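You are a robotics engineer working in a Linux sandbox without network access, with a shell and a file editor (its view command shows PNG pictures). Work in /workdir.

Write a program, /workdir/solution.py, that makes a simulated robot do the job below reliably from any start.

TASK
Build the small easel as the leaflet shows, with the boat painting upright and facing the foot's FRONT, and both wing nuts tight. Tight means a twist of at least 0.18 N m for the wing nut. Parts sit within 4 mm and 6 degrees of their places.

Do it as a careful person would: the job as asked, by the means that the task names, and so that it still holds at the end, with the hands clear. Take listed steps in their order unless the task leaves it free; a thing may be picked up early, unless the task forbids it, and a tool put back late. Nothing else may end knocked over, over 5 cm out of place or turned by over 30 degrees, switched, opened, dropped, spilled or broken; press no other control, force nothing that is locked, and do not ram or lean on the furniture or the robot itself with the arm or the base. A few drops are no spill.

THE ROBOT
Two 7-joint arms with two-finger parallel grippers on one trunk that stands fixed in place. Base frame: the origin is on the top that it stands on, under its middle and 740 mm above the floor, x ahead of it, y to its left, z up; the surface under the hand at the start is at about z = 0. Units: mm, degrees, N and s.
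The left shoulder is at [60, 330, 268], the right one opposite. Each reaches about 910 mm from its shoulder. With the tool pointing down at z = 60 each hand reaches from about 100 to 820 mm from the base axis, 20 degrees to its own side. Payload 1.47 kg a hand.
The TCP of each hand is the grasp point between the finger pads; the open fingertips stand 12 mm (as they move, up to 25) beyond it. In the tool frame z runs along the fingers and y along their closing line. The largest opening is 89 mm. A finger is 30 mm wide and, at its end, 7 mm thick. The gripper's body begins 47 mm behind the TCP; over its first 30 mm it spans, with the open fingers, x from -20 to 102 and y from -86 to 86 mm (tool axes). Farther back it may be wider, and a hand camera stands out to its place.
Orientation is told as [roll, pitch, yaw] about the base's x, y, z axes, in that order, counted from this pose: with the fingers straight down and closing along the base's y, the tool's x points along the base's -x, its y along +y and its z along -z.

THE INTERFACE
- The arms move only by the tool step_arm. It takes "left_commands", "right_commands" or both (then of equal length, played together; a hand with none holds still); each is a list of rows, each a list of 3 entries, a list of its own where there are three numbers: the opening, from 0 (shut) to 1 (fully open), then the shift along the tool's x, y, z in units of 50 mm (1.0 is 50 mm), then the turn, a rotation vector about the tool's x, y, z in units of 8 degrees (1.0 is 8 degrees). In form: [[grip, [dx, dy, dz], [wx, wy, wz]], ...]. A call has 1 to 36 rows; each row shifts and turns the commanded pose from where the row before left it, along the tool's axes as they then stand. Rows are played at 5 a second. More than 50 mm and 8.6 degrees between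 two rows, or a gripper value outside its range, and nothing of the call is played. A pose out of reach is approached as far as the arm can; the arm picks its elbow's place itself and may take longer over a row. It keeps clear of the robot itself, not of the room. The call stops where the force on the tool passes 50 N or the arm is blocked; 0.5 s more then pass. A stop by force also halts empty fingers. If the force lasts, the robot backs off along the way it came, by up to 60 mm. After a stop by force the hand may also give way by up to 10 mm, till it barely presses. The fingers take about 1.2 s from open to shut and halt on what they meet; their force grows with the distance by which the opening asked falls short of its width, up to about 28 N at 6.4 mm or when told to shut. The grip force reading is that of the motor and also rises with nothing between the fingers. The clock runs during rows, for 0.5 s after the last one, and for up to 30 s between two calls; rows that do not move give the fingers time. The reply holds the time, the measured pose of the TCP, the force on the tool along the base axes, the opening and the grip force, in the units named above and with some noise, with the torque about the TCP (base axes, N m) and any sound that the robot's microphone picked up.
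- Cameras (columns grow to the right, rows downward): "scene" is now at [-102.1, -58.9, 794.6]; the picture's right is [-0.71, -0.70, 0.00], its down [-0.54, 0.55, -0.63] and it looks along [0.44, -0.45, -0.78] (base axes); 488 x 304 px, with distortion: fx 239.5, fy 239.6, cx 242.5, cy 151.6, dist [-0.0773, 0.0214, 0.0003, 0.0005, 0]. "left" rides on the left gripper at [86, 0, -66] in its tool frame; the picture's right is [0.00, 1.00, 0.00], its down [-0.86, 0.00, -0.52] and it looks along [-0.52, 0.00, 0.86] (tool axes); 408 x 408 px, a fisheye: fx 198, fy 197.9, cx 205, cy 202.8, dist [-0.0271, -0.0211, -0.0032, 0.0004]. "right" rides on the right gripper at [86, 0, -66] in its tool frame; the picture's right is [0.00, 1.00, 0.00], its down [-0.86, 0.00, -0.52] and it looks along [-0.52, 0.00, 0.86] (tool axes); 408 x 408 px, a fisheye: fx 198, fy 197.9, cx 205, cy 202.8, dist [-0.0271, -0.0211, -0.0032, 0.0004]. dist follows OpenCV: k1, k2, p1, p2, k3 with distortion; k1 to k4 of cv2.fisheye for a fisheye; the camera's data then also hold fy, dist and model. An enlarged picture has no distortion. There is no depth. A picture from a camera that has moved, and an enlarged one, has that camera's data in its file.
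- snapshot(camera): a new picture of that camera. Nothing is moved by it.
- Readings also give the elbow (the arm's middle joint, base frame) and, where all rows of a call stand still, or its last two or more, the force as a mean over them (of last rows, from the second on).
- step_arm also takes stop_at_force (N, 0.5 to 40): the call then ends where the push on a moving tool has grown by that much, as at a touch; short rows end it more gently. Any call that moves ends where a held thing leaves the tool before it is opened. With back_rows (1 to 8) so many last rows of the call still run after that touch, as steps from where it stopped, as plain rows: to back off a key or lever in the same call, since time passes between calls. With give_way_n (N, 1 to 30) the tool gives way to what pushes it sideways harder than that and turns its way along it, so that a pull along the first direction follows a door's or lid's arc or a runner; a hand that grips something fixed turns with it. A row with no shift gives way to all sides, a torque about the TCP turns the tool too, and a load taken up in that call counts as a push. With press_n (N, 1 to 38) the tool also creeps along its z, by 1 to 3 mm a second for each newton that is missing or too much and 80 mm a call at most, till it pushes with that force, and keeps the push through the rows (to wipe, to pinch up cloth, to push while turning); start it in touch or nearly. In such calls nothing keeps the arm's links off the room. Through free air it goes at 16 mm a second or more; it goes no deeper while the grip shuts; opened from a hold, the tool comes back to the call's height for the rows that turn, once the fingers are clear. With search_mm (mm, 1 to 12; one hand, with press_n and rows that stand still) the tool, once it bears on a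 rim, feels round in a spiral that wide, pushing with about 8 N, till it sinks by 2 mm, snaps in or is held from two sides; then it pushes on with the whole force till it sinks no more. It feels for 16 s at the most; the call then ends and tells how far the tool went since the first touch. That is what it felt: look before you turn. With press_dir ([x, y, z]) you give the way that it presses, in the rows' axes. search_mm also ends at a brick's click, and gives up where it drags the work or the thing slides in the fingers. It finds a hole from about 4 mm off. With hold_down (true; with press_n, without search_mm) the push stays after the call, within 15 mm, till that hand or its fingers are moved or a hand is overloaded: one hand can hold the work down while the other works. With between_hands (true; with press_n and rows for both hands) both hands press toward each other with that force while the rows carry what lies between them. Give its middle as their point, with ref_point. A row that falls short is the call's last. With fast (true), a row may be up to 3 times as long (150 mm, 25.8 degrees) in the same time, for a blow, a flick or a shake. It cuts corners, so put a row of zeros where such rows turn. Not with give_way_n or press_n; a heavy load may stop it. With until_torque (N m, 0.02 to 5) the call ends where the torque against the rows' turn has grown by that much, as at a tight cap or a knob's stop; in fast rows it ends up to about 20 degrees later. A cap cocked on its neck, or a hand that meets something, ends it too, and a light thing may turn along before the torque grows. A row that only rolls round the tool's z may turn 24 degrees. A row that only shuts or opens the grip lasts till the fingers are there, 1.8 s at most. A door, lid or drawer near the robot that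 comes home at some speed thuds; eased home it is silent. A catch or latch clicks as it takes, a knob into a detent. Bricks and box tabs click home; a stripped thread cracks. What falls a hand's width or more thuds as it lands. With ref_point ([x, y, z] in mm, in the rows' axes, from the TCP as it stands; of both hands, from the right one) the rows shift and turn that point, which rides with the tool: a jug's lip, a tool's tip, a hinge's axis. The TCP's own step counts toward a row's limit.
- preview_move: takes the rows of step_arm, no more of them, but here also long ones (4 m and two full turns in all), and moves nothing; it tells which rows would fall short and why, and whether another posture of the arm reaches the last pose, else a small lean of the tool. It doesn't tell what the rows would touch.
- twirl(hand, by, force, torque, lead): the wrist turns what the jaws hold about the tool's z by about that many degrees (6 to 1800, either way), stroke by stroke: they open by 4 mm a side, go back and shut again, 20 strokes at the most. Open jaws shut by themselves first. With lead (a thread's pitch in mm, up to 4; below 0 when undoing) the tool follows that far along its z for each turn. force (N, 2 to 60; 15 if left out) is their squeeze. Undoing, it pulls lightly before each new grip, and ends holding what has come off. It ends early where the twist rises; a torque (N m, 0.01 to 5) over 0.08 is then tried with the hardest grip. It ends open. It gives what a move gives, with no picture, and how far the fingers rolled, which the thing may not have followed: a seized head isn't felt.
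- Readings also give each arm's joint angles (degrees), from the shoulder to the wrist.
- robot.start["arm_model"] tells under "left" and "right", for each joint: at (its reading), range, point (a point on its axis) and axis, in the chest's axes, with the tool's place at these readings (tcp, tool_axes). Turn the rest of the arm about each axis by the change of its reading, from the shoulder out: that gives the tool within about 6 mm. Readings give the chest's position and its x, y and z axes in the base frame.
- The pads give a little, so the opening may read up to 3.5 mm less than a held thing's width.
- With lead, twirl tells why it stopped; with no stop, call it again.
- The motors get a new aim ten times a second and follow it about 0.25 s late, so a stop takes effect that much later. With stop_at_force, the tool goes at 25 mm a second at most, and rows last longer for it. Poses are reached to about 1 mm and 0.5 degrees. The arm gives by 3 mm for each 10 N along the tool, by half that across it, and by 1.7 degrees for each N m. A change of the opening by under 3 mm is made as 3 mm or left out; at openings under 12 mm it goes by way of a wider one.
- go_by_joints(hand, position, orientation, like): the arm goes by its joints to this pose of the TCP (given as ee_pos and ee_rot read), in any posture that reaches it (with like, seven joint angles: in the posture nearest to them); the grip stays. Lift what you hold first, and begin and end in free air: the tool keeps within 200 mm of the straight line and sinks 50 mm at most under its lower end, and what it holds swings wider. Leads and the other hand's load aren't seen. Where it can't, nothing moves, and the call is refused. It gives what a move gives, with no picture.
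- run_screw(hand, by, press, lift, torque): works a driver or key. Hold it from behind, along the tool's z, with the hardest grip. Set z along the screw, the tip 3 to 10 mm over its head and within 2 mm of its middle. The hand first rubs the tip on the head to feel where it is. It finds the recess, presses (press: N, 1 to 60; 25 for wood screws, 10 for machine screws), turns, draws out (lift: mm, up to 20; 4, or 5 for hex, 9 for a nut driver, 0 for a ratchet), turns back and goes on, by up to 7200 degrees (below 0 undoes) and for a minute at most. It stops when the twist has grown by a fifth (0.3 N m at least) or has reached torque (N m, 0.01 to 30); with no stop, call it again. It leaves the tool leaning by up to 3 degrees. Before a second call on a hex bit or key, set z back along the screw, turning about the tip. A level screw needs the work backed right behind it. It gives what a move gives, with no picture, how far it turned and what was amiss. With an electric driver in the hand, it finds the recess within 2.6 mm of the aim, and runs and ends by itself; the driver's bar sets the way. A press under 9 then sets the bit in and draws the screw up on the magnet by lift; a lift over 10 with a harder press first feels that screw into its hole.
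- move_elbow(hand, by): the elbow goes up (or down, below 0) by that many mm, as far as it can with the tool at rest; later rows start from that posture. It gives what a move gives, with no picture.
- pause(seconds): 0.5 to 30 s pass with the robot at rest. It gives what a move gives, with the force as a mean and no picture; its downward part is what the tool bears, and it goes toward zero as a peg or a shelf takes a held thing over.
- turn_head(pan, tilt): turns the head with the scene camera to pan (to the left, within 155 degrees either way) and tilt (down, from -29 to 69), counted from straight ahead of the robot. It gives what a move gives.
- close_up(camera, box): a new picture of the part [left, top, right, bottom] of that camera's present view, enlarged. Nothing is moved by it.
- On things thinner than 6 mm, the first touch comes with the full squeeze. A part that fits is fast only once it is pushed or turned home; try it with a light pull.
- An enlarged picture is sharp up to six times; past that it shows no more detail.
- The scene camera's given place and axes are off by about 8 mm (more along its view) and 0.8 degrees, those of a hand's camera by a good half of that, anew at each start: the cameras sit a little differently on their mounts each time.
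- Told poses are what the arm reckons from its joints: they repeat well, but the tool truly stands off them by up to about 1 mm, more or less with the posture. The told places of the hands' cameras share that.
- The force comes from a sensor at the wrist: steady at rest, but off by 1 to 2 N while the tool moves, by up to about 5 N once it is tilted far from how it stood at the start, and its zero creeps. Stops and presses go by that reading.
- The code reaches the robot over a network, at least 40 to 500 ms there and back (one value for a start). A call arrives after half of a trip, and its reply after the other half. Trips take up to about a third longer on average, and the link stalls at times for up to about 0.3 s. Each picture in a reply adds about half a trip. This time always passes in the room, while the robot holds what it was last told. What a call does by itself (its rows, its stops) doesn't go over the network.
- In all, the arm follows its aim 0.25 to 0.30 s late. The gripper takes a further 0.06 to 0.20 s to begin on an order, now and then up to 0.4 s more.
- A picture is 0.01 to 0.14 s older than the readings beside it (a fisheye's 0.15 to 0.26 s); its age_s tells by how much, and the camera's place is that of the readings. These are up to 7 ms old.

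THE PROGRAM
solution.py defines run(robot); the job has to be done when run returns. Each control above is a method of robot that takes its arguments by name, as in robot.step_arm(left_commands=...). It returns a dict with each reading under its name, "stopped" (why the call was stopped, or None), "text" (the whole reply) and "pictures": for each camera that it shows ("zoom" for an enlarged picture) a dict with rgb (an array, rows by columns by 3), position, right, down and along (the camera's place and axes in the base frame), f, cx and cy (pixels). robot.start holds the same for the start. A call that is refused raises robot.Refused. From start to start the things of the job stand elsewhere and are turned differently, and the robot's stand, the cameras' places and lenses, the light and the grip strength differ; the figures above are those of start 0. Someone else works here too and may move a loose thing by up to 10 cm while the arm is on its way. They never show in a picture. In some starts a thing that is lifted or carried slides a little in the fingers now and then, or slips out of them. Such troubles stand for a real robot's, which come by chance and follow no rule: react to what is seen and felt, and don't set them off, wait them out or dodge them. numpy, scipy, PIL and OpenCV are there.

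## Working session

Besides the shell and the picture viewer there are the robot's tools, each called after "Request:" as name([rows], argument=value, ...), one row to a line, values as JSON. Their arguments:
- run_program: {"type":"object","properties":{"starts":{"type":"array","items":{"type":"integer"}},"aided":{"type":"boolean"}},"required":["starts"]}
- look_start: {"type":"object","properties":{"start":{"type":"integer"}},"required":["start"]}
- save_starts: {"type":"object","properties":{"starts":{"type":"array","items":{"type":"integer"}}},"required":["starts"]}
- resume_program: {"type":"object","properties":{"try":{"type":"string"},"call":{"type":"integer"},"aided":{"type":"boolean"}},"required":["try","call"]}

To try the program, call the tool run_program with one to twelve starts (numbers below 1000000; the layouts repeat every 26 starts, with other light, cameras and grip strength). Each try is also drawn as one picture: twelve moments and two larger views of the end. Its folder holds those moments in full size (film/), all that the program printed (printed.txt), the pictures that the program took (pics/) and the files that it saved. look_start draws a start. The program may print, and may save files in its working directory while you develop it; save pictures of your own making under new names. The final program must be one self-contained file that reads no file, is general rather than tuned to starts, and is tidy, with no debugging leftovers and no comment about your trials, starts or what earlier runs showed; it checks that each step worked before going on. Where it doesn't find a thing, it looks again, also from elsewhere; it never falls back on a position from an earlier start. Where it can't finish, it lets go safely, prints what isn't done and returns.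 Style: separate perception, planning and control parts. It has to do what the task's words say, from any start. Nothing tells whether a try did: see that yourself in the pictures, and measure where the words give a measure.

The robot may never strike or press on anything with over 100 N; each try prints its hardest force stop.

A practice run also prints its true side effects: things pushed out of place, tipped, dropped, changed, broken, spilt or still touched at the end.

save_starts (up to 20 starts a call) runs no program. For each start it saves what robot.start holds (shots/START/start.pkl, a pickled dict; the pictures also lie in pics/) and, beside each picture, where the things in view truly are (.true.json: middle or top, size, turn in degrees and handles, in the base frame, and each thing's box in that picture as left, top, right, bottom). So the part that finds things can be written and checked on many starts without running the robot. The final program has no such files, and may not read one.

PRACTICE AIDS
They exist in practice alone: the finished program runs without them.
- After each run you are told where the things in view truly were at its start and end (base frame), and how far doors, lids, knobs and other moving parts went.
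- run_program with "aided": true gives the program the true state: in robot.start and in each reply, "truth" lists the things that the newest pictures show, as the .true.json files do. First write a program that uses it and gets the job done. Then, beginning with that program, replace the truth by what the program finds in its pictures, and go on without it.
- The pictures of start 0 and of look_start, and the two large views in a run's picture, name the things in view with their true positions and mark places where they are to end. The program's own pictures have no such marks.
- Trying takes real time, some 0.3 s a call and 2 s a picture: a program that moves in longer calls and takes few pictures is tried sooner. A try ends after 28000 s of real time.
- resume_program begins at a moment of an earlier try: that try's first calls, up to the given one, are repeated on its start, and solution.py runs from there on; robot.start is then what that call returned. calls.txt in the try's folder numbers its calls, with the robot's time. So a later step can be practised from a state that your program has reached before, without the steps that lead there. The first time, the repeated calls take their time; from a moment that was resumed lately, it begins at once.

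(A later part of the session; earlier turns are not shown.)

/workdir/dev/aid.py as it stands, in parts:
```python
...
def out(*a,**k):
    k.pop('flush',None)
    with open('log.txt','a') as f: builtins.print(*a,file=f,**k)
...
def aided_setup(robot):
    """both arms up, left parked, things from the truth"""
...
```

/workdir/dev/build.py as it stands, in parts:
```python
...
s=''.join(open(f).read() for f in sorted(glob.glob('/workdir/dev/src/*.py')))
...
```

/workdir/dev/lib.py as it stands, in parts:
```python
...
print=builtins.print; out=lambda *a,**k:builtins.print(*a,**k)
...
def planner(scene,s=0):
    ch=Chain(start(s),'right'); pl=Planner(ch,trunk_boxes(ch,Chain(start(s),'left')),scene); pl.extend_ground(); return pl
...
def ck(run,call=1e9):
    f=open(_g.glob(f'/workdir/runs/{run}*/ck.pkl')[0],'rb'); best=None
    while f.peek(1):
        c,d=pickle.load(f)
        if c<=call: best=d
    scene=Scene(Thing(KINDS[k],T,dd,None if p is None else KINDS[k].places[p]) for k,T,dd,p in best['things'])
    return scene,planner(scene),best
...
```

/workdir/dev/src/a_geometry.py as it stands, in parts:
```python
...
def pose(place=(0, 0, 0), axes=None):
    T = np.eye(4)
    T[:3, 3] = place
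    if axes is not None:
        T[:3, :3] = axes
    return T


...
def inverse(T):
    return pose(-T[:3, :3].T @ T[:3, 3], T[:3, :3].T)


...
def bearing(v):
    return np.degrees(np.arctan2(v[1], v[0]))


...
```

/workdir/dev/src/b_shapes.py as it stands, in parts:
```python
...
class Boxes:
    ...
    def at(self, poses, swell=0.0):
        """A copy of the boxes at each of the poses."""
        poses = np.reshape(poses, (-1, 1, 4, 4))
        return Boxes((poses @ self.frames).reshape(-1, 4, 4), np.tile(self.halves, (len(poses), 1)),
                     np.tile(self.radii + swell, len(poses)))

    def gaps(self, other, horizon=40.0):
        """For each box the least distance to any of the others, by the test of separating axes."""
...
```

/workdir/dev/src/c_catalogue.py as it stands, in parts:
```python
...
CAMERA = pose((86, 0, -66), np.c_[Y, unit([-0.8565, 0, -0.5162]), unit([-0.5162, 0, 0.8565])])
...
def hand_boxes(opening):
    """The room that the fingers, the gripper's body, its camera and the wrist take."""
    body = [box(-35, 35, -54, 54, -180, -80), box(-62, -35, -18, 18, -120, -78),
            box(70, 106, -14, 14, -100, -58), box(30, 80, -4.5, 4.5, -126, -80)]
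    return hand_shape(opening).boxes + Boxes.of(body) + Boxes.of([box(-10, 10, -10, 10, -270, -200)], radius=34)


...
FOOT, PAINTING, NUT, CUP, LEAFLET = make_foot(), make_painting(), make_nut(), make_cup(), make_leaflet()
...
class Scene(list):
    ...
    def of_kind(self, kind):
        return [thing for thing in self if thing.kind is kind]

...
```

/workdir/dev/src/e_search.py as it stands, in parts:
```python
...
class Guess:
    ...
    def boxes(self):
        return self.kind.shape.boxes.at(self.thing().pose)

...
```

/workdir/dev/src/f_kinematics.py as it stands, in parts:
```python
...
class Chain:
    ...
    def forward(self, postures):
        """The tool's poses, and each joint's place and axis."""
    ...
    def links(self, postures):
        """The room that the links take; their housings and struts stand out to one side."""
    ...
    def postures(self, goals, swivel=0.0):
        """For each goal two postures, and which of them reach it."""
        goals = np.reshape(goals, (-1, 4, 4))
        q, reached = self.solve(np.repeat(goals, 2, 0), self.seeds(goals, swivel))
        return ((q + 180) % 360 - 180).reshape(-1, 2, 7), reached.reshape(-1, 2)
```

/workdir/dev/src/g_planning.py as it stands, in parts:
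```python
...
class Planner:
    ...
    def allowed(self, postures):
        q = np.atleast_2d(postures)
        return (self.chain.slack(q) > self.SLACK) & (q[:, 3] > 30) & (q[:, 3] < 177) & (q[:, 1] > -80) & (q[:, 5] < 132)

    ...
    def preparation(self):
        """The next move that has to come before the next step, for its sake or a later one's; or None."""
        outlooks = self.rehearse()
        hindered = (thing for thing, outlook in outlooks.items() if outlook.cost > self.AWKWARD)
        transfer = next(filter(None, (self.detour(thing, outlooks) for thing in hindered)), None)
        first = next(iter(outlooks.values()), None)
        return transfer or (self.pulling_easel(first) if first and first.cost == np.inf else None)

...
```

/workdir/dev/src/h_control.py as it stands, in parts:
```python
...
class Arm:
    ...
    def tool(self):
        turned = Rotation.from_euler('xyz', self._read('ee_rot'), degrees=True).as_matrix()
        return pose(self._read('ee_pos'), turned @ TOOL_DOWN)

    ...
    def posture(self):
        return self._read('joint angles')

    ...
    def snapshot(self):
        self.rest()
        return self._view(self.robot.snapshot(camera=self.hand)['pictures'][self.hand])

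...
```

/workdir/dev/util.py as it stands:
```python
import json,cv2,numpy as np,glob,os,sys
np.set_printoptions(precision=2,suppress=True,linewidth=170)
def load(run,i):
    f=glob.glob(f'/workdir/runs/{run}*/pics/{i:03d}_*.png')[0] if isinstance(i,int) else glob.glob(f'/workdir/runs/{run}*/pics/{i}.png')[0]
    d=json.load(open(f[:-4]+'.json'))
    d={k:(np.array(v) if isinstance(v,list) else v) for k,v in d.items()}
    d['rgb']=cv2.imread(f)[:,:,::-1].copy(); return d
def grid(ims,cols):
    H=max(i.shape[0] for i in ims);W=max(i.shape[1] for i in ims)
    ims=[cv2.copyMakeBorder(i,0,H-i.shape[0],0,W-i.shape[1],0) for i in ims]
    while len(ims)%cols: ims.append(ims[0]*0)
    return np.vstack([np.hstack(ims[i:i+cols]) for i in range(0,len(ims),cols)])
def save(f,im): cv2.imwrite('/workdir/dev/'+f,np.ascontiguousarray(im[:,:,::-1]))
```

View /workdir/runs/065_start185/film.png

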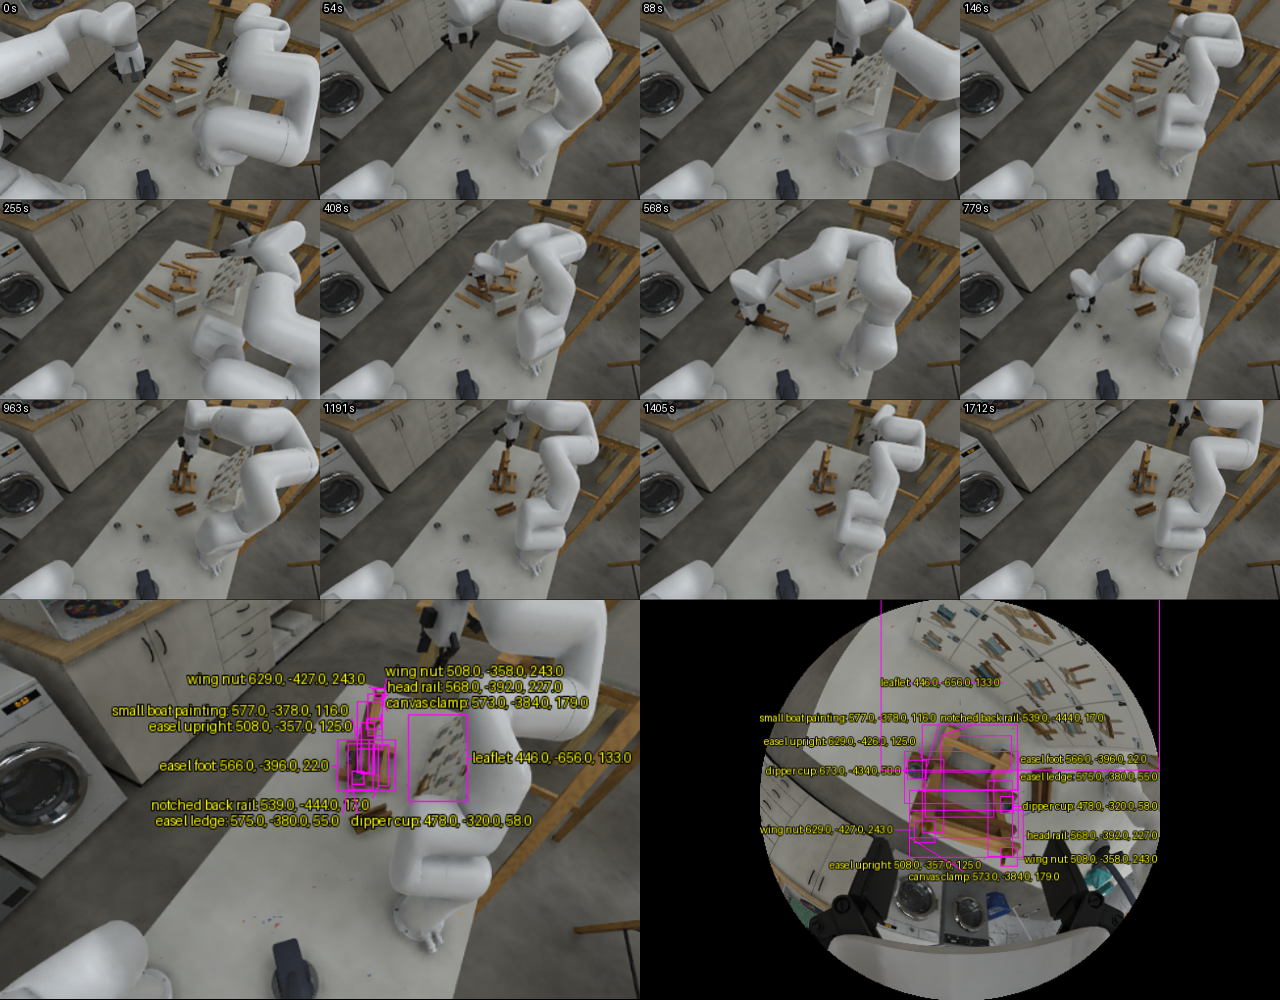

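```bash
cd /workdir/dev; cat aid.py; ls ../runs/065_start185/film ../runs/065_start185/pics | head -30; cat ../runs/065_start185/pics/$(ls ../runs/065_start185/pics | grep json | sed -n 20p)
```

```text
NAMES={'canvas clamp':CLAMP,'canvas holder':HOLDER,'dipper cup':CUP,'easel foot':FOOT,'easel ledge':LEDGE,'easel upright':UPRIGHT,'head rail':HEAD_RAIL,'leaflet':LEAFLET,'notched back rail':RAIL,'small boat painting':PAINTING,'wing nut':NUT}
def things_of(tr):
    out=[]
    for t in tr:
        k=NAMES.get(t['name'])
        if k is None: continue
        x,y,z=t['centre']
        if k is LEAFLET: out.append(Thing(k,shift(x,y)@turn(Z,t['yaw']),5)); continue
        T=k.resting(x,y,t['yaw']+90*(k is UPRIGHT),1 if (k is NUT and t['tilt']>45) else 0)
        if k is PAINTING: T=raised(T,8)
        out.append(Thing(k,T,1.5))
    return out
np.set_printoptions(precision=2,suppress=True,linewidth=170)
_n=[0]
import builtins
def out(*a,**k):
    k.pop('flush',None)
    with open('log.txt','a') as f: builtins.print(*a,file=f,**k)
def print(*a,**k):
    out(*a,**k)
    if str(a[0] if a else '').startswith(('Setback','Not done','The easel')): builtins.print(f'[{_calls[0]}]',*a,**k)
def draw(view,items,k=1.5,others=()):
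    im=cv2.resize(view.rgb,None,fx=k,fy=k,interpolation=cv2.INTER_CUBIC)
    for sh,T in items:
        sc=EdgeScan(view,sh,T,T,2,others)
        if sc.count:
            for p,o in zip(sc.pixels,sc.outline): cv2.circle(im,tuple(np.round((p*k+(k-1)/2)*8).astype(int)),7,(0,255,0) if o else (0,128,255),-1,cv2.LINE_AA,3)
    return im
KINDS=[FOOT,RAIL,UPRIGHT,LEDGE,PAINTING,CLAMP,HEAD_RAIL,NUT,CUP,HOLDER,LEAFLET]
DUMP=True; RESUME=None; _B=[None]; _calls=[0]
class Spy:
    def __init__(s,r): s._r=r; s.start=r.start; s.Refused=r.Refused
    def __getattr__(s,k):
        f=getattr(s._r,k)
        def g(**a):
            try: return f(**a)
            finally: _calls[0]+=1
        return g
def checkpoint():
    import pickle
    b=_B[0]
    if b is None: return
    d=dict(things=[(KINDS.index(t.kind),t.pose,t.doubt,None if t.place is None else [i for i,P in enumerate(t.kind.places) if P is t.place][0]) for t in b.scene],
      mount=b.arm.mount,grip=b.arm.grip,held=None if b.held is None else b.scene.index(b.held),hold=None if b.hold is None else vars(b.hold),
      extra={k:v for k,v in vars(b).items() if isinstance(v,(np.ndarray,float,int))},table=b.planner.ground,gains=b.arm.gains,lens={k:v for k,v in b.arm.lens.picture.items() if k!='rgb'})
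    with open('ck.pkl','ab') as f: pickle.dump((_calls[0],d),f)
def restore(robot,d):
    robot.start['pictures']={'right':dict(d['lens'],rgb=np.zeros((408,408,3),np.uint8)),'left':dict(d['lens'],rgb=np.zeros((408,408,3),np.uint8))}
    b=Builder(robot); _B[0]=b
    b.scene+=[Thing(KINDS[k],T,dd,None if p is None else KINDS[k].places[p]) for k,T,dd,p in d['things']]
    b.arm.gains=d.get('gains',np.ones(3)); b.arm.mount,b.arm.grip=d['mount'],d['grip']; vars(b).update(d['extra'])
    if d['table'] is not None: b.planner.ground=d['table']
    if d['held'] is not None: b.held,b.hold=b.scene[d['held']],Grasp(**d['hold'])
    return b
def note(tag,*a):
    checkpoint(); out(f'[{_calls[0]}]',end=' ')
    if len(a)>1 and isinstance(a[1],Fit):
        th,fit,views=a[:3]; P=a[3] if len(a)>3 else pose(th.middle); sh=a[4] if len(a)>4 else th.kind.shape
        _n[0]+=1
        out(f'{tag}#{_n[0]}',th.kind.name,'sup %.2f n %d'%(fit.support,fit.points),pose_twist(inverse(P)@fit.pose@inverse(th.pose)@P),flush=True)
        if tag in('hold','SLID') and DUMP:
            for t in _B[0].arm.readings.get('truth',[]):
                if NAMES.get(t['name']) is th.kind and np.linalg.norm(t['centre']-th.middle)<20: print('    truth-fit',(t['centre']-apply(fit.pose,th.kind.shape.middle))@P[:3,:3])
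        if DUMP:
            import pickle; pickle.dump(dict(kind=KINDS.index(th.kind),guess=th.pose,fit=fit.pose,pivot=P,views=[(v.picture,v.mount,v.blockers[0][1] if v.blockers else None) for v in views],opening=_B[0].arm.opening),open(f'n{_n[0]:03d}_{tag}.pkl','wb'))
        ims=[draw(v,[(sh,fit.pose)]) for v in views[:4]]
        if ims: cv2.imwrite(f'n{_n[0]:03d}_{tag}.jpg',np.hstack(ims)[:,:,::-1])
    else: out(tag,*[round(float(x),2) if isinstance(x,(float,np.floating)) else x for x in a],flush=True)
def aided_setup(robot):
    """both arms up, left parked, things from the truth"""
    robot=Spy(robot)
    if RESUME:
        import pickle,base64; _calls[0],d=pickle.loads(base64.b64decode(RESUME)); return restore(robot,d)
    b=_B[0]=Builder(robot); L=Arm(robot,'left'); tr={}
    def add(r):
        for t in r.get('truth',[]): tr[(t['name'],round(t['centre'][0]/10),round(t['centre'][1]/10))]=t
    add(robot.start)
    L.glide(raised(L.tool,50)); L.swing(PARKED)
    b.arm.readings=L.readings; b.arm.glide(raised(b.arm.tool,50))
    b.arm.swing(b.arm.chain.postures(pose((400,-250,380),TOOL_DOWN)@turn(Z,180))[0][0,0])
    add(robot.snapshot(camera='right')); add(robot.snapshot(camera='scene')); add(robot.snapshot(camera='left'))
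    b.scene+=things_of(tr.values()); b.planner.extend_ground(); print(len(b.scene),'things')
    return b
def keep(tag,views,more=None):
    import pickle; checkpoint()
    pickle.dump(dict(more=more,truth=_B[0].arm.readings.get('truth'),call=_calls[0],views=[(v.picture,v.mount,v.blockers[0][1] if v.blockers else None) for v in views],opening=_B[0].arm.opening),open(f'k{_calls[0]:04d}_{tag}.pkl','wb'))

DROP=[]; _rng=[None]
def drop_test(b,tr):
    """emulate a slip: DROP holds (kind name, farthest way, tilt)"""
    hit=[d for d in DROP if d[0]==tr.thing.kind.name]
    if not hit: return
    DROP.remove(hit[0]); _,far,tilt=hit[0]; arm=b.arm
    if _rng[0] is None: _rng[0]=np.random.default_rng(int(arm.lens.rgb.sum()))
    r=_rng[0]
    dep,postures,arr=b.planner.way(arm.posture,tr.entry,b.bulk,b.planner.obstacles([b.held]),True)
    q=[arm.chain.solve(dep,arm.posture)[0][0],*postures]
    tools=np.vstack([line(arm.aim,dep,3)]+[arm.chain.forward(np.linspace(a,c,60))[0] for a,c in zip(q,q[1:])])
    s=np.r_[0,np.cumsum([max(apart(a,c)[0],2.5*apart(a,c)[1]) for a,c in zip(tools,tools[1:])])]
    at=r.uniform(far/4,far); pick=lambda a,c:[tools[min(np.searchsorted(s,x),len(s)-1)] for x in np.arange(a,c,14)]
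    if arm.follow(pick(0,at)): raise Setback('harness blocked')
    lean=turn(X,r.choice([-1,1])*tilt)
    if tilt: arm.glide(raised(arm.aim,20)@lean)
    note('DROP',tr.thing.kind.name,apply(arm.tool@inverse(b.hold.tool),tr.thing.kind.shape.middle).round())
    arm.grip=min(1,(arm.opening+14)/WIDEST)
    arm.follow([raised(T,20*bool(tilt))@lean for T in pick(at,at+55)]); arm.rest(); arm.jaws(0)
    r=arm.robot.snapshot(camera='right')
    print('   truth',[(t['centre'],t['yaw'],t['tilt']) for t in r.get('truth',[]) if NAMES.get(t['name']) is tr.thing.kind])
    b.check_hold()
../runs/065_start185/film:
00_0s.png
01_54s.png
02_88s.png
03_146s.png
04_255s.png
05_408s.png
06_568s.png
07_779s.png
08_963s.png
09_1191s.png
10_1405s.png
11_1712s.png

../runs/065_start185/pics:
000_left.json
000_left.png
000_right.json
000_right.png
000_scene.json
000_scene.png
014_right.json
014_right.png
017_right.json
017_right.png
022_right.json
022_right.png
025_right.json
025_right.png
032_right.json
{"position": [798.6, -657.5, 460.2], "right": [-0.5001, -0.866, 0.0059], "down": [-0.866, 0.5001, 0.0011], "along": [-0.004, -0.0045, -1.0], "f": 198.0, "cx": 205.0, "cy": 202.8, "fy": 197.9, "dist": [-0.0271, -0.0211, -0.0032, 0.0004], "model": "fisheye", "age_s": 0.206}
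```

```bash
cd /workdir/dev; cat > /tmp/lf.py <<'E'
import cv2,glob,numpy as np
fs=sorted(glob.glob('/workdir/runs/065_start185/film/*.png'))
ims=[cv2.imread(f) for f in fs]; print(ims[0].shape)
h,w=ims[0].shape[:2]; k=w/640
x0,x1,y0,y1=[int(v*k) for v in (390,500,70,230)]
tiles=[]
for f,im in zip(fs,ims):
    c=cv2.resize(im[y0:y1,x0:x1],(330,480),interpolation=cv2.INTER_CUBIC); cv2.putText(c,f.split('/')[-1][:-4],(3,15),0,.6,(0,255,255),2); tiles.append(c)
cv2.imwrite('/tmp/lf.png',np.vstack([np.hstack(tiles[:6]),np.hstack(tiles[6:])]))
E
python /tmp/lf.py; cat > /tmp/lf2.py <<'E'
from lib import *
for c in (112,229,280,774,875,1090):
    sc,pl,d=ck('065_start185',c); L=sc.of_kind(LEAFLET)[0]; print(c,L.pose[:2,3],bearing(L.pose[:3,0]),L.doubt)
E
cp /tmp/lf2.py .; python lf2.py; rm lf2.py; grep -i leaflet ../runs/065_start185/printed.txt
```

```text
(400, 640, 3)
112 [ 453. -649.] 135.0 5.0
229 [ 453. -649.] 135.0 5.0
280 [ 453. -649.] 135.0 5.0
774 [ 453. -649.] 135.0 5.0
875 [ 453. -649.] 135.0 5.0
1090 [ 453. -649.] 135.0 5.0
```

View /tmp/lf.png

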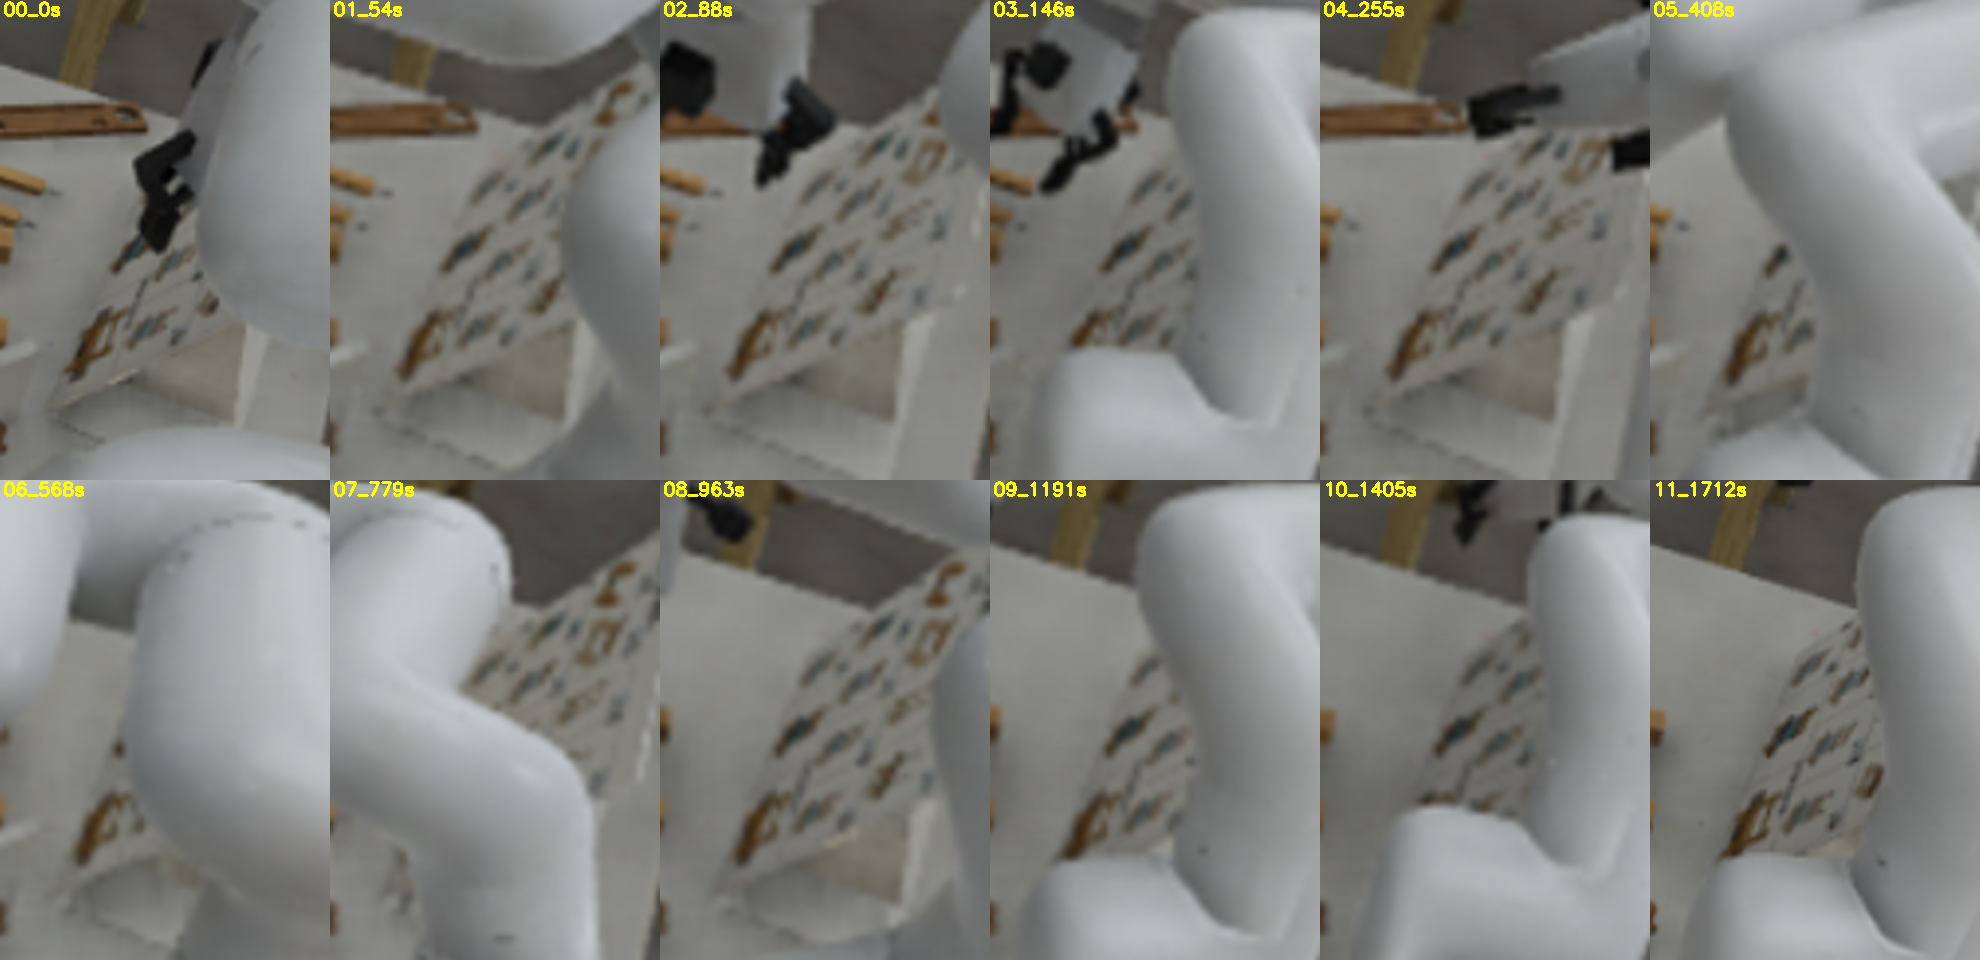

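```bash
cd /workdir/dev; awk '$2>250 && $2<415' ../runs/065_start185/calls.txt | awk '{printf "%s:%s:%s ",$1,$2,substr($4,1,4)}'; echo; cat > t1.py <<'E'
from lib import *
import json
sc,pl,d=ck('065_start185',229); L=sc.of_kind(LEAFLET)[0]
B=L.kind.shape.boxes.at(L.pose,0)
for f in sorted(_g.glob('/workdir/runs/065_start185/pics/*_right.json')):
    n=int(os.path.basename(f).split('_')[0])
    if not 150<n<260: continue
    j=json.load(open(f)); cam=pose(j['position'],Rotation.from_matrix(np.c_[j['right'],j['down'],j['along']]).as_matrix())
    T=cam@inverse(CAMERA); q,ok=pl.chain.postures(T)
    print(n,T[:3,3].round(),'hand',hand_boxes(89).at(T).gaps(B).min().round(),[(q[0,i].round(),pl.chain.links(q[0,i]).gaps(B).min().round()) for i in (0,1) if ok[0,i] and pl.allowed(q[0,i])[0]])
for q in ([-23,68,0,52,23,20,-30],[-16,65,0,46,-32,64,87],[-24,50,0,74,43,52,-96]):
    print(q,pl.chain.links(np.array(q,float)).gaps(B).round(),hand_boxes(89).at(pl.chain.forward(q)[0]).gaps(B).min())
E
python t1.py
```

```text
176:251.0:go_b 177:252.5:go_b 178:253.9:go_b 179:255.1:paus 180:255.3:snap 181:256.9:go_b 182:258.1:paus 183:258.3:snap 184:260.2:go_b 185:261.3:paus 186:261.5:snap 187:263.1:go_b 188:264.2:paus 189:264.4:snap 190:272.1:go_b 191:274.2:go_b 192:276.3:go_b 193:277.4:paus 194:277.6:snap 195:277.9:clos 196:279.7:step 197:281.3:go_b 198:283.1:go_b 199:284.2:paus 200:284.4:clos 201:287.0:go_b 202:289.4:go_b 203:290.5:paus 204:290.7:clos 205:293.2:go_b 206:295.3:go_b 207:297.4:go_b 208:298.6:paus 209:298.8:clos 210:306.0:step 211:307.6:go_b 212:308.8:paus 213:308.9:snap 214:309.1:clos 215:311.7:go_b 216:314.2:go_b 217:316.6:go_b 218:317.8:paus 219:318.0:snap 220:318.2:clos 221:320.3:go_b 222:321.5:paus 223:321.6:snap 224:321.9:clos 225:323.7:go_b 226:325.4:go_b 227:326.6:paus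 228:326.8:snap 229:327.0:clos 230:348.4:go_b 231:350.0:go_b 232:351.7:step 233:352.9:paus 234:353.1:snap 235:353.3:clos 236:355.1:step 237:356.4:step 238:357.6:paus 239:359.5:step 240:360.7:paus 241:360.8:clos 242:364.5:step 243:365.7:paus 244:366.6:step 245:368.1:step 246:369.2:paus 247:369.4:snap 248:369.7:clos 249:383.9:go_b 250:386.1:go_b 251:387.6:step 252:388.8:paus 253:388.9:snap 254:389.2:clos 255:391.3:step 256:392.7:step 257:393.9:paus 258:395.8:step 259:397.0:paus 260:397.2:clos 261:399.8:step 262:400.9:paus 263:402.4:step 264:403.4:step 265:404.8:go_b 266:407.0:go_b 267:408.5:go_b 268:409.9:go_b 269:411.3:go_b 270:412.5:paus 271:412.7:clos Traceback (most recent call last):
  File "/workdir/dev/t1.py", line 5, in <module>
    for f in sorted(_g.glob('/workdir/runs/065_start185/pics/*_right.json')):
                    ^^
NameError: name '_g' is not defined
```

```bash
cd /workdir/dev; sed -i 's/_g.glob/glob.glob/; s/^import json/import json,glob/' t1.py; python t1.py;  ls ../runs/065_start185/pics | awk -F_ '$1>170 && $1<275' | grep json | tr '\n' ' '
```

```text
182 [ 542. -443.   73.] hand 40.0 [(array([-13.,  18.,   0., 122.,  -0.,  40.,  14.]), np.float64(40.0))]
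189 [ 743. -520.   87.] hand 40.0 [(array([-24.,  50.,   0.,  74.,  43.,  52., -96.]), np.float64(40.0))]
210 [ 359. -489.  383.] hand 40.0 [(array([-43., -55.,   0., 149.,  33.,  57., -54.]), np.float64(40.0)), (array([ -57.,  -26.,    0.,  124., -140.,  -61.,  111.]), np.float64(40.0))]
213 [ 399. -318.  383.] hand 40.0 [(array([-13., -55.,   0., 149.,  33.,  56., -53.]), np.float64(40.0)), (array([ -27.,  -25.,    0.,  124., -140.,  -61.,  111.]), np.float64(40.0))]
216 [ 330. -126.  383.] hand 40.0 [(array([ 22., -55.,   0., 149.,  33.,  56., -54.]), np.float64(40.0)), (array([   8.,  -25.,    0.,  124., -140.,  -61.,  111.]), np.float64(40.0))]
219 [193. -18. 383.] hand 40.0 [(array([ 51., -55.,   0., 149.,  33.,  57., -54.]), np.float64(40.0)), (array([  38.,  -25.,    0.,  124., -140.,  -61.,  111.]), np.float64(40.0))]
225 [ 684. -383.  360.] hand 40.0 [(array([ -6.,   6.,   0., 100.,   4.,  43.,  -8.]), np.float64(40.0))]
246 [ 488. -292.  273.] hand 40.0 [(array([   7.,  -11.,    0.,  121.,   -4.,   67., -120.]), np.float64(40.0))]
252 [ 466. -472.  273.] hand 40.0 [(array([-21., -11.,   0., 122.,   4.,  67., 120.]), np.float64(40.0))]
256 [ 562. -522.  273.] hand 40.0 [(array([-22.,  13.,   0.,  94.,   4.,  75.,  69.]), np.float64(40.0))]
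[-23, 68, 0, 52, 23, 20, -30] [40. 40. 40. 27. 32. 40. 40. 40.] 40.0
[-16, 65, 0, 46, -32, 64, 87] [40. 40. 40. 40. 40. 40. 40. 40.] 40.0
[-24, 50, 0, 74, 43, 52, -96] [40. 40. 40. 40. 40. 40. 40. 40.] 40.0
178_zoom.json 182_right.json 183_zoom.json 189_right.json 190_zoom.json 196_zoom.json 210_right.json 213_right.json 216_right.json 219_right.json 225_right.json 226_zoom.json 231_zoom.json 236_zoom.json 241_zoom.json 246_right.json 247_zoom.json 252_right.json 253_zoom.json 256_right.json 257_zoom.json 262_right.json 263_zoom.json 269_right.json 270_zoom.json 
```

```bash
cd /workdir/dev; cat x4.py build.py; cat > x5.py <<'E'
def run(robot):
    raw=robot
    b=aided_setup(robot); arm=b.arm; mv=Arm._move
    L=b.scene.of_kind(LEAFLET)[0]; B=L.kind.shape.boxes.at(L.pose,0)
    def move(s,c,**a):
        r=mv(s,c,**a)
        t=[(t['centre'],t['yaw']) for t in raw.snapshot(camera='scene').get('truth',[]) if t['name']=='leaflet']
        out('   at',_calls[0],s.posture.round(),s.tool[:3,3].round(),s.chain.links(s.posture).gaps(B).round(),hand_boxes(89).at(s.tool).gaps(B).min().round(),t)
        return r
    Arm._move=move
    for _ in range(2):
        tr=b.planner.preparation()
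        if tr: b.move(tr)
E
python build.py x5.py @ 065_start185 229
```

```text
def run(robot):
    b=aided_setup(robot); b.tight=b.scene.built(NUT); b.overviews=[1]
    for _ in range(4):
        try: b.work(); break
        except Setback as e: print(f'Setback: {e}'); note('SETBACK',e,b.arm.readings['stopped'])
    print('Not done',b.undone())
import sys,glob,re
# build.py [extra files...]: dev build;  build.py final: without DEV lines
final=sys.argv[1:]==['final']
s=''.join(open(f).read() for f in sorted(glob.glob('/workdir/dev/src/*.py')))
if final: s=''.join(l for l in s.splitlines(True) if not l.rstrip().endswith('# DEV'))
else:
    s+=open('/workdir/dev/aid.py').read()
    if '@' in sys.argv:
        import pickle,base64
        i=sys.argv.index('@'); run,call=sys.argv[i+1],int(sys.argv[i+2]); del sys.argv[i:]
        f=open(glob.glob(f'/workdir/runs/{run}*/ck.pkl')[0],'rb'); best=None
        while f.peek(1):
            c,d=pickle.load(f)
            if c<=call: best=(c,d)
        print('checkpoint',best[0]); s+='RESUME=%r\n'%base64.b64encode(pickle.dumps((call,best[1]))).decode()
    for f in sys.argv[1:]: s+='\n'+open('/workdir/dev/'+f).read()
open('/workdir/solution.py','w').write(s); compile(s,'s','exec'); print(len(s.splitlines()),'lines')
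checkpoint 229
2898 lines
```

Request:
resume_program(try="065_start185", call=229, aided=true)

```text
start 185: the program ran to its end; ended at 432 s after 76 calls; force stops 0; side effects: none; picture: runs/066_start185/film.png
truly, at the start (base frame, mm): easel foot middle [566.0, -396.0, 22.0], turned 153.0 degrees; notched back rail middle [414.0, -114.0, 13.0], turned -143.0 degrees; easel upright middle [704.0, -473.0, 7.0], turned 132.0 degrees; dipper cup middle [243.0, -57.0, 16.0], turned -161.0 degrees; easel upright middle [741.0, -522.0, 7.0], turned 137.0 degrees; dipper cup middle [356.0, 79.0, 16.0], turned 128.0 degrees; easel ledge middle [797.0, -653.0, 11.0], turned 78.0 degrees; small boat painting middle [360.0, -324.0, 68.0], turned 97.0 degrees; canvas clamp middle [520.0, -208.0, 11.0], turned -140.0 degrees; head rail middle [492.0, -122.0, 6.0], turned -141.0 degrees; wing nut middle [329.0, -38.0, 11.0], turned -125.0 degrees; wing nut middle [444.0, 5.0, 11.0], turned -123.0 degrees; leaflet middle [450.0, -654.0, 133.0], turned 135.0 degrees; canvas holder middle [360.0, -324.0, 15.0], turned 97.0 degrees
truly, at the end (base frame, mm): easel foot middle [567.0, -395.0, 22.0], turned 153.0 degrees; notched back rail middle [541.0, -443.0, 17.0], turned 153.0 degrees; easel upright middle [704.0, -473.0, 7.0], turned 132.0 degrees; dipper cup middle [243.0, -57.0, 16.0], turned -161.0 degrees; easel upright middle [724.0, -387.0, 7.0], turned 142.0 degrees; dipper cup middle [356.0, 79.0, 16.0], turned 128.0 degrees; easel ledge middle [175.0, 125.0, 11.0], turned -100.0 degrees; small boat painting middle [360.0, -324.0, 68.0], turned 97.0 degrees; canvas clamp middle [520.0, -208.0, 11.0], turned -140.0 degrees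; head rail middle [492.0, -122.0, 6.0], turned -141.0 degrees; wing nut middle [329.0, -38.0, 11.0], turned -125.0 degrees; wing nut middle [444.0, 5.0, 11.0], turned -123.0 degrees
```

```bash
cd /workdir/dev; cut -c1-210 ../runs/066_start185/log.txt | sed 's/\. / /g; s/  */ /g'
```

```text
[229] move ledge True 4.51 [-23 68 0 52 23 20 -30.]
 at 230 [-15 56 0 49 11 57 -17.] [ 815 -495 169.] [40 40 40 40 40 40 40 40.] 40.0 [([450.0, -654.0, 133.0], 135.0)]
 at 231 [-24 68 1 52 22 20 -30.] [ 837 -661 83.] [40 40 40 22 28 40 40 40.] 40.0 [([450.0, -654.0, 133.0], 135.0)]
 at 232 [-24 68 1 52 22 20 -30.] [ 837 -661 84.] [40 40 40 22 28 40 40 40.] 40.0 [([450.0, -654.0, 133.0], 135.0)]
[235] sight#1 ledge sup 0.87 n 561 [ 0.01 0.4 -0.03 0 0.03 -0.05]
 at 236 [-24 68 1 52 22 20 -30.] [ 837 -661 84.] [40 40 40 22 28 40 40 40.] 40.0 [([450.0, -654.0, 133.0], 135.0)]
 at 237 [-24 72 2 50 22 18 -30.] [ 836 -661 58.] [40 40 40 14 14 40 40 40.] 40.0 [([450.0, -654.0, 133.0], 135.0)]
 at 239 [-24 76 2 46 21 18 -31.] [ 837 -662 28.] [40 40 40 2 2 40 40 40.] 40.0 [([446.0, -656.0, 133.0], 136.0)]
[241] sight#2 ledge sup 0.87 n 208 [-0.36 -0.2 -0.25 -0 0 -0.07]
 at 242 [-38 62 20 74 22 9 -54.] [ 778 -647 29.] [40 40 40 24 20 16 40 38.] 40.0 [([446.0, -656.0, 133.0], 136.0)]
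[243] pulled [ 1.7 -1.3 1.8] 88.9
 at 244 [-38 62 20 74 22 9 -54.] [ 778 -647 29.] [40 40 40 24 20 16 40 37.] 40.0 [([446.0, -656.0, 133.0], 136.0)]
 at 245 [-37 56 18 75 22 14 -50.] [ 783 -647 83.] [40 40 40 40 40 40 40 40.] 40.0 [([446.0, -656.0, 133.0], 136.0)]
[248] sight#3 ledge sup 0.90 n 578 [ 2.86 -2.09 -0.03 -0 0.03 0.27]
[248] move ledge False 3.6 [-16 66 0 43 -32 65 87.]
 at 249 [-26 57 8 58 -4 45 18.] [ 783 -604 106.] [40 40 40 40 40 40 40 40.] 40.0 [([446.0, -656.0, 133.0], 136.0)]
 at 250 [-16 66 -1 44 -31 65 87.] [ 747 -636 84.] [40 40 40 40 40 40 40 40.] 40.0 [([446.0, -656.0, 133.0], 136.0)]
 at 251 [-16 66 -1 44 -31 65 87.] [ 746 -636 84.] [40 40 40 40 40 40 40 40.] 40.0 [([446.0, -656.0, 133.0], 136.0)]
[254] sight#4 ledge sup 0.86 n 678 [-0.26 -0.05 -0.23 -0.01 -0.01 0.1 ]
 at 255 [-16 66 -1 44 -31 65 87.] [ 746 -636 84.] [40 40 40 40 40 40 40 40.] 40.0 [([446.0, -656.0, 133.0], 136.0)]
 at 256 [-16 68 -2 44 -31 63 88.] [ 747 -636 58.] [40 40 40 40 40 40 40 40.] 40.0 [([446.0, -656.0, 133.0], 136.0)]
 at 258 [-16 71 -2 43 -31 61 89.] [ 747 -635 29.] [40 40 40 40 40 40 40 40.] 40.0 [([446.0, -656.0, 133.0], 136.0)]
[260] sight#5 ledge sup 0.85 n 367 [ 0.51 -0.11 0.11 0.01 0.01 -0.39]
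 at 261 [-16 71 -2 43 -31 61 89.] [ 747 -635 29.] [40 40 40 40 40 40 40 40.] 40.0 [([446.0, -656.0, 133.0], 136.0)]
[262] closed 54.0 [-0.9 0.7 3.3] [-0.58 0.13 -0.93 0.16 0.1 -0.21]
 at 263 [-16 67 -2 44 -30 64 87.] [ 746 -636 73.] [40 40 40 40 40 40 40 40.] 40.0 [([446.0, -656.0, 133.0], 136.0)]
 at 264 [ -1 42 -3 79 -38 50 83.] [ 751 -463 136.] [40 40 40 40 40 40 40 40.] 40.0 [([446.0, -656.0, 133.0], 136.0)]
 at 265 [ 11 17 -2 114 -47 36 80.] [ 655 -293 162.] [40 40 40 40 40 40 40 40.] 40.0 [([446.0, -656.0, 133.0], 136.0)]
 at 266 [ 24 -7 -1 148 -55 23 77.] [ 473 -175 139.] [40 40 40 40 40 40 40 40.] 40.0 []
 at 267 [ 34 -0 9 150 -54 6 57.] [359 6 105.] [40 40 40 40 40 40 40 40.] 40.0 []
 at 268 [ 62 7 2 150 -56 -10 41.] [173 112 85.] [40 40 40 40 40 40 40 40.] 40.0 []
 [(0.43, 0.317, [-0.0, 0.2, -0.0]), (0.79, 0.585, [0.4, 5.0, -3.5]), (0.77, 0.6, [0.8, 5.0, -3.6])]
[270] SLID#6 ledge sup 0.79 n 309 [ 0.41 -0.12 4.97 -0 -3.46 -0.05]
 truth-fit [-0.36 0.47 -0.14]
 at 271 [ 96 13 -30 154 -35 -23 25.] [172 110 63.] [40 40 40 40 40 40 40 40.] 40.0 []
 at 273 [ 96 21 -29 154 -31 -30 24.] [172 111 33.] [40 40 40 40 40 40 40 40.] 40.0 []
[274] put [-0.74 -0.59 -0.25 -0.08 0.14 0.1 ] [ 0.4 -0.4 -0.4]
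 at 275 [ 96 21 -29 154 -31 -30 24.] [172 110 33.] [40 40 40 40 40 40 40 40.] 40.0 []
 at 276 [ 95 12 -29 155 -34 -22 24.] [172 110 69.] [40 40 40 40 40 40 40 40.] 40.0 []
[279] sight#7 ledge sup 0.96 n 722 [-0.57 0.84 -0.01 -0 0.01 0.12]
```

```bash
cd /workdir/dev; grep -n "def capsules" -B2 -A14 src/b_shapes.py; grep -n "class Boxes" -A62 src/b_shapes.py; ls *.py; for f in tf.py tq.py; do echo "--- $f"; cat $f; done; nproc
```

```text
53-
54-
55:def capsules(starts, ends, radius):
56-    along = unit(ends - starts)
57-    across = unit(np.cross(along, [0.3, 0.5, 0.81]))
58-    frames = np.tile(np.eye(4), (len(starts), 1, 1))
59-    frames[:, :3] = np.stack([across, np.cross(along, across), along, (starts + ends) / 2], -1)
60-    return Boxes(frames, np.outer(np.linalg.norm(ends - starts, axis=1) / 2, Z), np.full(len(starts), float(radius)))
61-
62-
63-class Shape:
64-    """Convex solids, with points along their edges for matching against pictures.
65-
66-    A row of `edges` holds a point, its tangent, the normals of the two faces that meet
67-    there, its kind, and whether it is of a warm colour, as `warm` stood when it was added.
68-    """
69-
8:class Boxes:
9-    """Rounded boxes, each with a frame, half sizes and a radius by which it is swollen."""
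10-
11-    frames: np.ndarray
12-    halves: np.ndarray
13-    radii: np.ndarray
14-
15-    @classmethod
16-    def of(cls, boxes, frame=np.eye(4), radius=0.0):
17-        boxes = np.reshape(boxes, (-1, 3, 2))
18-        frames = np.reshape([frame @ pose(middle) for middle in boxes.mean(2)], (-1, 4, 4))
19-        return cls(frames, (boxes[..., 1] - boxes[..., 0]) / 2, np.full(len(boxes), float(radius)))
20-
21-    def __add__(self, other):
22-        return Boxes(*(np.concatenate(pair) for pair in zip(vars(self).values(), vars(other).values())))
23-
24-    def __getitem__(self, rows):
25-        return Boxes(*(values[rows] for values in vars(self).values()))
26-
27-    def at(self, poses, swell=0.0):
28-        """A copy of the boxes at each of the poses."""
29-        poses = np.reshape(poses, (-1, 1, 4, 4))
30-        return Boxes((poses @ self.frames).reshape(-1, 4, 4), np.tile(self.halves, (len(poses), 1)),
31-                     np.tile(self.radii + swell, len(poses)))
32-
33-    def gaps(self, other, horizon=40.0):
34-        """For each box the least distance to any of the others, by the test of separating axes."""
35-        offsets = self.frames[:, None, :3, 3] - other.frames[:, :3, 3]
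36-        offsets = np.einsum('mnk,nkj->mnj', offsets, other.frames[:, :3, :3])
37-        rough = np.linalg.norm(np.maximum(np.abs(offsets) - other.halves, 0), axis=2) - other.radii
38-        mine, theirs = np.nonzero(rough < horizon + (np.linalg.norm(self.halves, axis=1) + self.radii)[:, None])
39-        a, b, t = other.halves[theirs], self.halves[mine], offsets[mine, theirs]
40-        R = other.frames[theirs, :3, :3].transpose(0, 2, 1) @ self.frames[mine, :3, :3]
41-        size = np.abs(R)
42-        by_first = np.abs(t) - a - np.einsum('kij,kj->ki', size, b)
43-        by_second = np.abs(np.einsum('ki,kij->kj', t, R)) - b - np.einsum('ki,kij->kj', a, size)
44-        u, v = [1, 2, 0], [2, 0, 1]
45-        by_edges = (np.abs(t[:, v, None] * R[:, u] - t[:, u, None] * R[:, v])
46-                    - a[:, u, None] * size[:, v] - a[:, v, None] * size[:, u]
47-                    - b[:, None, u] * size[:, :, v] - b[:, None, v] * size[:, :, u])
48-        by_edges = np.where(size < 0.999, by_edges / np.sqrt(np.maximum(1 - R * R, 1e-6)), -np.inf)
49-        found = np.c_[by_first, by_second, by_edges.reshape(-1, 9)].max(1) - self.radii[mine] - other.radii[theirs]
50-        least = np.full(len(self.radii), horizon)
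51-        np.minimum.at(least, mine, found)
52-        return least
53-
54-
55-def capsules(starts, ends, radius):
56-    along = unit(ends - starts)
57-    across = unit(np.cross(along, [0.3, 0.5, 0.81]))
58-    frames = np.tile(np.eye(4), (len(starts), 1, 1))
59-    frames[:, :3] = np.stack([across, np.cross(along, across), along, (starts + ends) / 2], -1)
60-    return Boxes(frames, np.outer(np.linalg.norm(ends - starts, axis=1) / 2, Z), np.full(len(starts), float(radius)))
61-
62-
63-class Shape:
64-    """Convex solids, with points along their edges for matching against pictures.
65-
66-    A row of `edges` holds a point, its tangent, the normals of the two faces that meet
67-    there, its kind, and whether it is of a warm colour, as `warm` stood when it was added.
68-    """
69-
70-    RIDGE, GROOVE, ROUND, PRINT = range(4)
aid.py
base.py
build.py
d2.py
d3.py
d4.py
dims.py
ed.py
kin0.py
layouts.py
lib.py
lib0.py
models0.py
mont.py
o2.py
ortho.py
pre.py
rep.py
t.py
t1.py
t2.py
tb.py
tc.py
td.py
tf.py
tgap.py
tk.py
tl.py
tl2.py
tm.py
tp.py
tplan.py
tq.py
tr.py
ts.py
tw.py
util.py
x1.py
x10.py
x2.py
x3.py
x4.py
x5.py
x6.py
x7.py
x8.py
x9.py
--- tf.py
from lib import *
def fallen(f):
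    d=pickle.load(open(f,'rb')); run=f.split('/')[-2]; scene,pl,c=ck(run,d['call'])
    views=[View(p,m,[(hand_shape(round(d['opening'])),T)]) for p,m,T in d['views']]
    return scene,views,[Guess(KINDS[g[0]],*g[1:]) for g in d['more']],d['truth']
if __name__=='__main__':
    rows=[]
    for a in sys.argv[1:]:
        run,call=a.split(':'); scene,views,rivals,tr=fallen(f'/workdir/runs/{run}/k{int(call):04d}_fallen.pkl')
        print(a,[(g.kind.name,g.x,g.y,round(g.yaw),round(float(g.score),2)) for g in rivals],[(t['centre'],t['yaw'],t['tilt']) for t in tr or [] if NAMES.get(t['name']) is rivals[0].kind])
        t0=time.time(); th=recognise_fallen(rivals,views[1:],scene); print('->',th and th.middle,round(time.time()-t0,1))
        th=th or rivals[0].thing()
        ims=[draw(v,[(th.kind.shape,th.pose)],1,scene.around()) for v in views[1:5]]; rows+=ims+[ims[0]*0]*(4-len(ims))
    save('m.png',grid(rows,4))
--- tq.py
# seen_in_place on all kept inspections
from lib import *
import glob as _g,io,contextlib
from multiprocessing import Pool
def job(f):
    run=f.split('/')[-2]; call=int(os.path.basename(f)[1:5]); scene,views=kept(run,call); foot=scene.foot
    fit=measure(foot,views,scene,4); scene.move(foot,FOOT.level(fit.pose)); out=[]
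    for p in scene.with_riders(foot):
        if p is foot: continue
        o=io.StringIO()
        with contextlib.redirect_stdout(o): s=seen_in_place(p,views,scene,.35)
        if s is None or p.kind is PAINTING: out.append(('' if s is not None else 'LOST ')+o.getvalue().strip())
        if s is not None: p.pose=s
    return f'{run} {call} '+' | '.join(out)
cv2.setNumThreads(1)
fs=[f for a in sys.argv[1:] for f in sorted(_g.glob(f'/workdir/runs/{a}*/k*_inspect.pkl'))]
with Pool(2) as p:
    for o in p.imap(job,fs): print(o[:250],flush=True)
2
```

```bash
cd /workdir/dev; cat tplan.py; cat ed.py; rm -rf /tmp/src_065; cp -r src /tmp/src_065
```

```text
from lib import *
import sys
def one(s):
    t0=time.time()
    scene=Scene(things_of(truth(s))); ch=Chain(start(s),'right'); pl=planner(scene,s)
    for t in scene: t.doubt=5 if t.kind is LEAFLET else 1
    foot=scene.foot; foot.doubt=0.5
    out=f'{s:2d} '; q=np.array([20,0,0,90,0,90,20.])
    far=[[],[]]
    def do(tr):
        nonlocal q
        th=tr.thing
        r1=pl.way(q,tr.hover,hand_boxes(tr.opening),pl.obstacles())
        if tr.entry is None:
            d=apart(th.pose,tr.target)[0]; scene.move(th,tr.target); q=ch.solve(raised(tr.target@tr.grasp.tool,55),tr.hover)[0][0]
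            return (th.kind.name[:4] if tr.grasp.closes else 'rake')+f'{d:.0f}:{tr.cost:.1f}'+'!'*(r1 is None)
        bulk=hand_boxes(tr.grasp.width)+th.kind.shape.boxes.at(inverse(tr.grasp.tool))
        r2=pl.way(tr.hover,tr.entry,bulk,pl.obstacles([th]),True)
        for k,r in enumerate((pl.way(tr.hover,tr.entry,bulk,pl.obstacles([th])),r2)):
            if r:
                Q=[ch.solve(r[0],tr.hover)[0][0],*r[1]]; P=np.vstack([ch.forward(np.linspace(a,c,20))[0][:,:3,3] for a,c in zip(Q,Q[1:])]); far[k].append(round(pl.beyond(P).max()))
        th.pose=tr.target
        e=pl.escape(letting_go(th.kind,tr.grasp,tr.target),hand_boxes(tr.grasp.width+8),pl.obstacles())
        q=ch.solve(e,tr.entry)[0][0]
        return f'{th.kind.name[:4]}:{tr.grasp.cost:.0f}/{tr.cost:.1f}'+''.join('!' if r is None else '' for r in(r1,r2))
    def room():
        o=''
        for _ in range(7):
            tr=pl.preparation()
            if tr is None: break
            o+=' ['+do(tr)+']'
        return o
    out+=room()
    for kind in LEAFLET_STEPS:
        tr=pl.next_fitting(kind)
        if tr is None or tr.cost>8: out+=room(); tr=pl.next_fitting(kind)
        if tr is None:
            out+=f' {kind.name[:4]}:FAIL'; th=scene.loose(kind)[0]; th.place=scene.free_places(kind)[0]; th.pose=foot.pose@th.place; continue
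        out+=' '+do(tr); tr.thing.place=nearest_place(scene,kind,tr.target); tr.thing.doubt=.5
    return out+f' {time.time()-t0:.0f}s out {sorted(far[0])[-3:]} {sorted(far[1])[-3:]}'
if __name__=='__main__':
    import multiprocessing as mp
    with mp.Pool(2) as p:
        for o in p.imap(one,list(map(int,sys.argv[1:])) or range(26)): print(o,flush=True)
def sub(f,a,b,n=1):
    f='/workdir/dev/'+f; s=open(f).read(); assert a in s,(f,a); open(f,'w').write(s.replace(a,b,n))
def cut(f,a,b,new):
    f='/workdir/dev/'+f; s=open(f).read(); i=s.index(a); j=s.index(b,i) if b else len(s); open(f,'w').write(s[:i]+new+s[j:])
A,B,C,D,E,F,G,H,I,J='src/a_geometry.py src/b_shapes.py src/c_catalogue.py src/d_vision.py src/e_search.py src/f_kinematics.py src/g_planning.py src/h_control.py src/i_worker.py src/j_job.py'.split()
```

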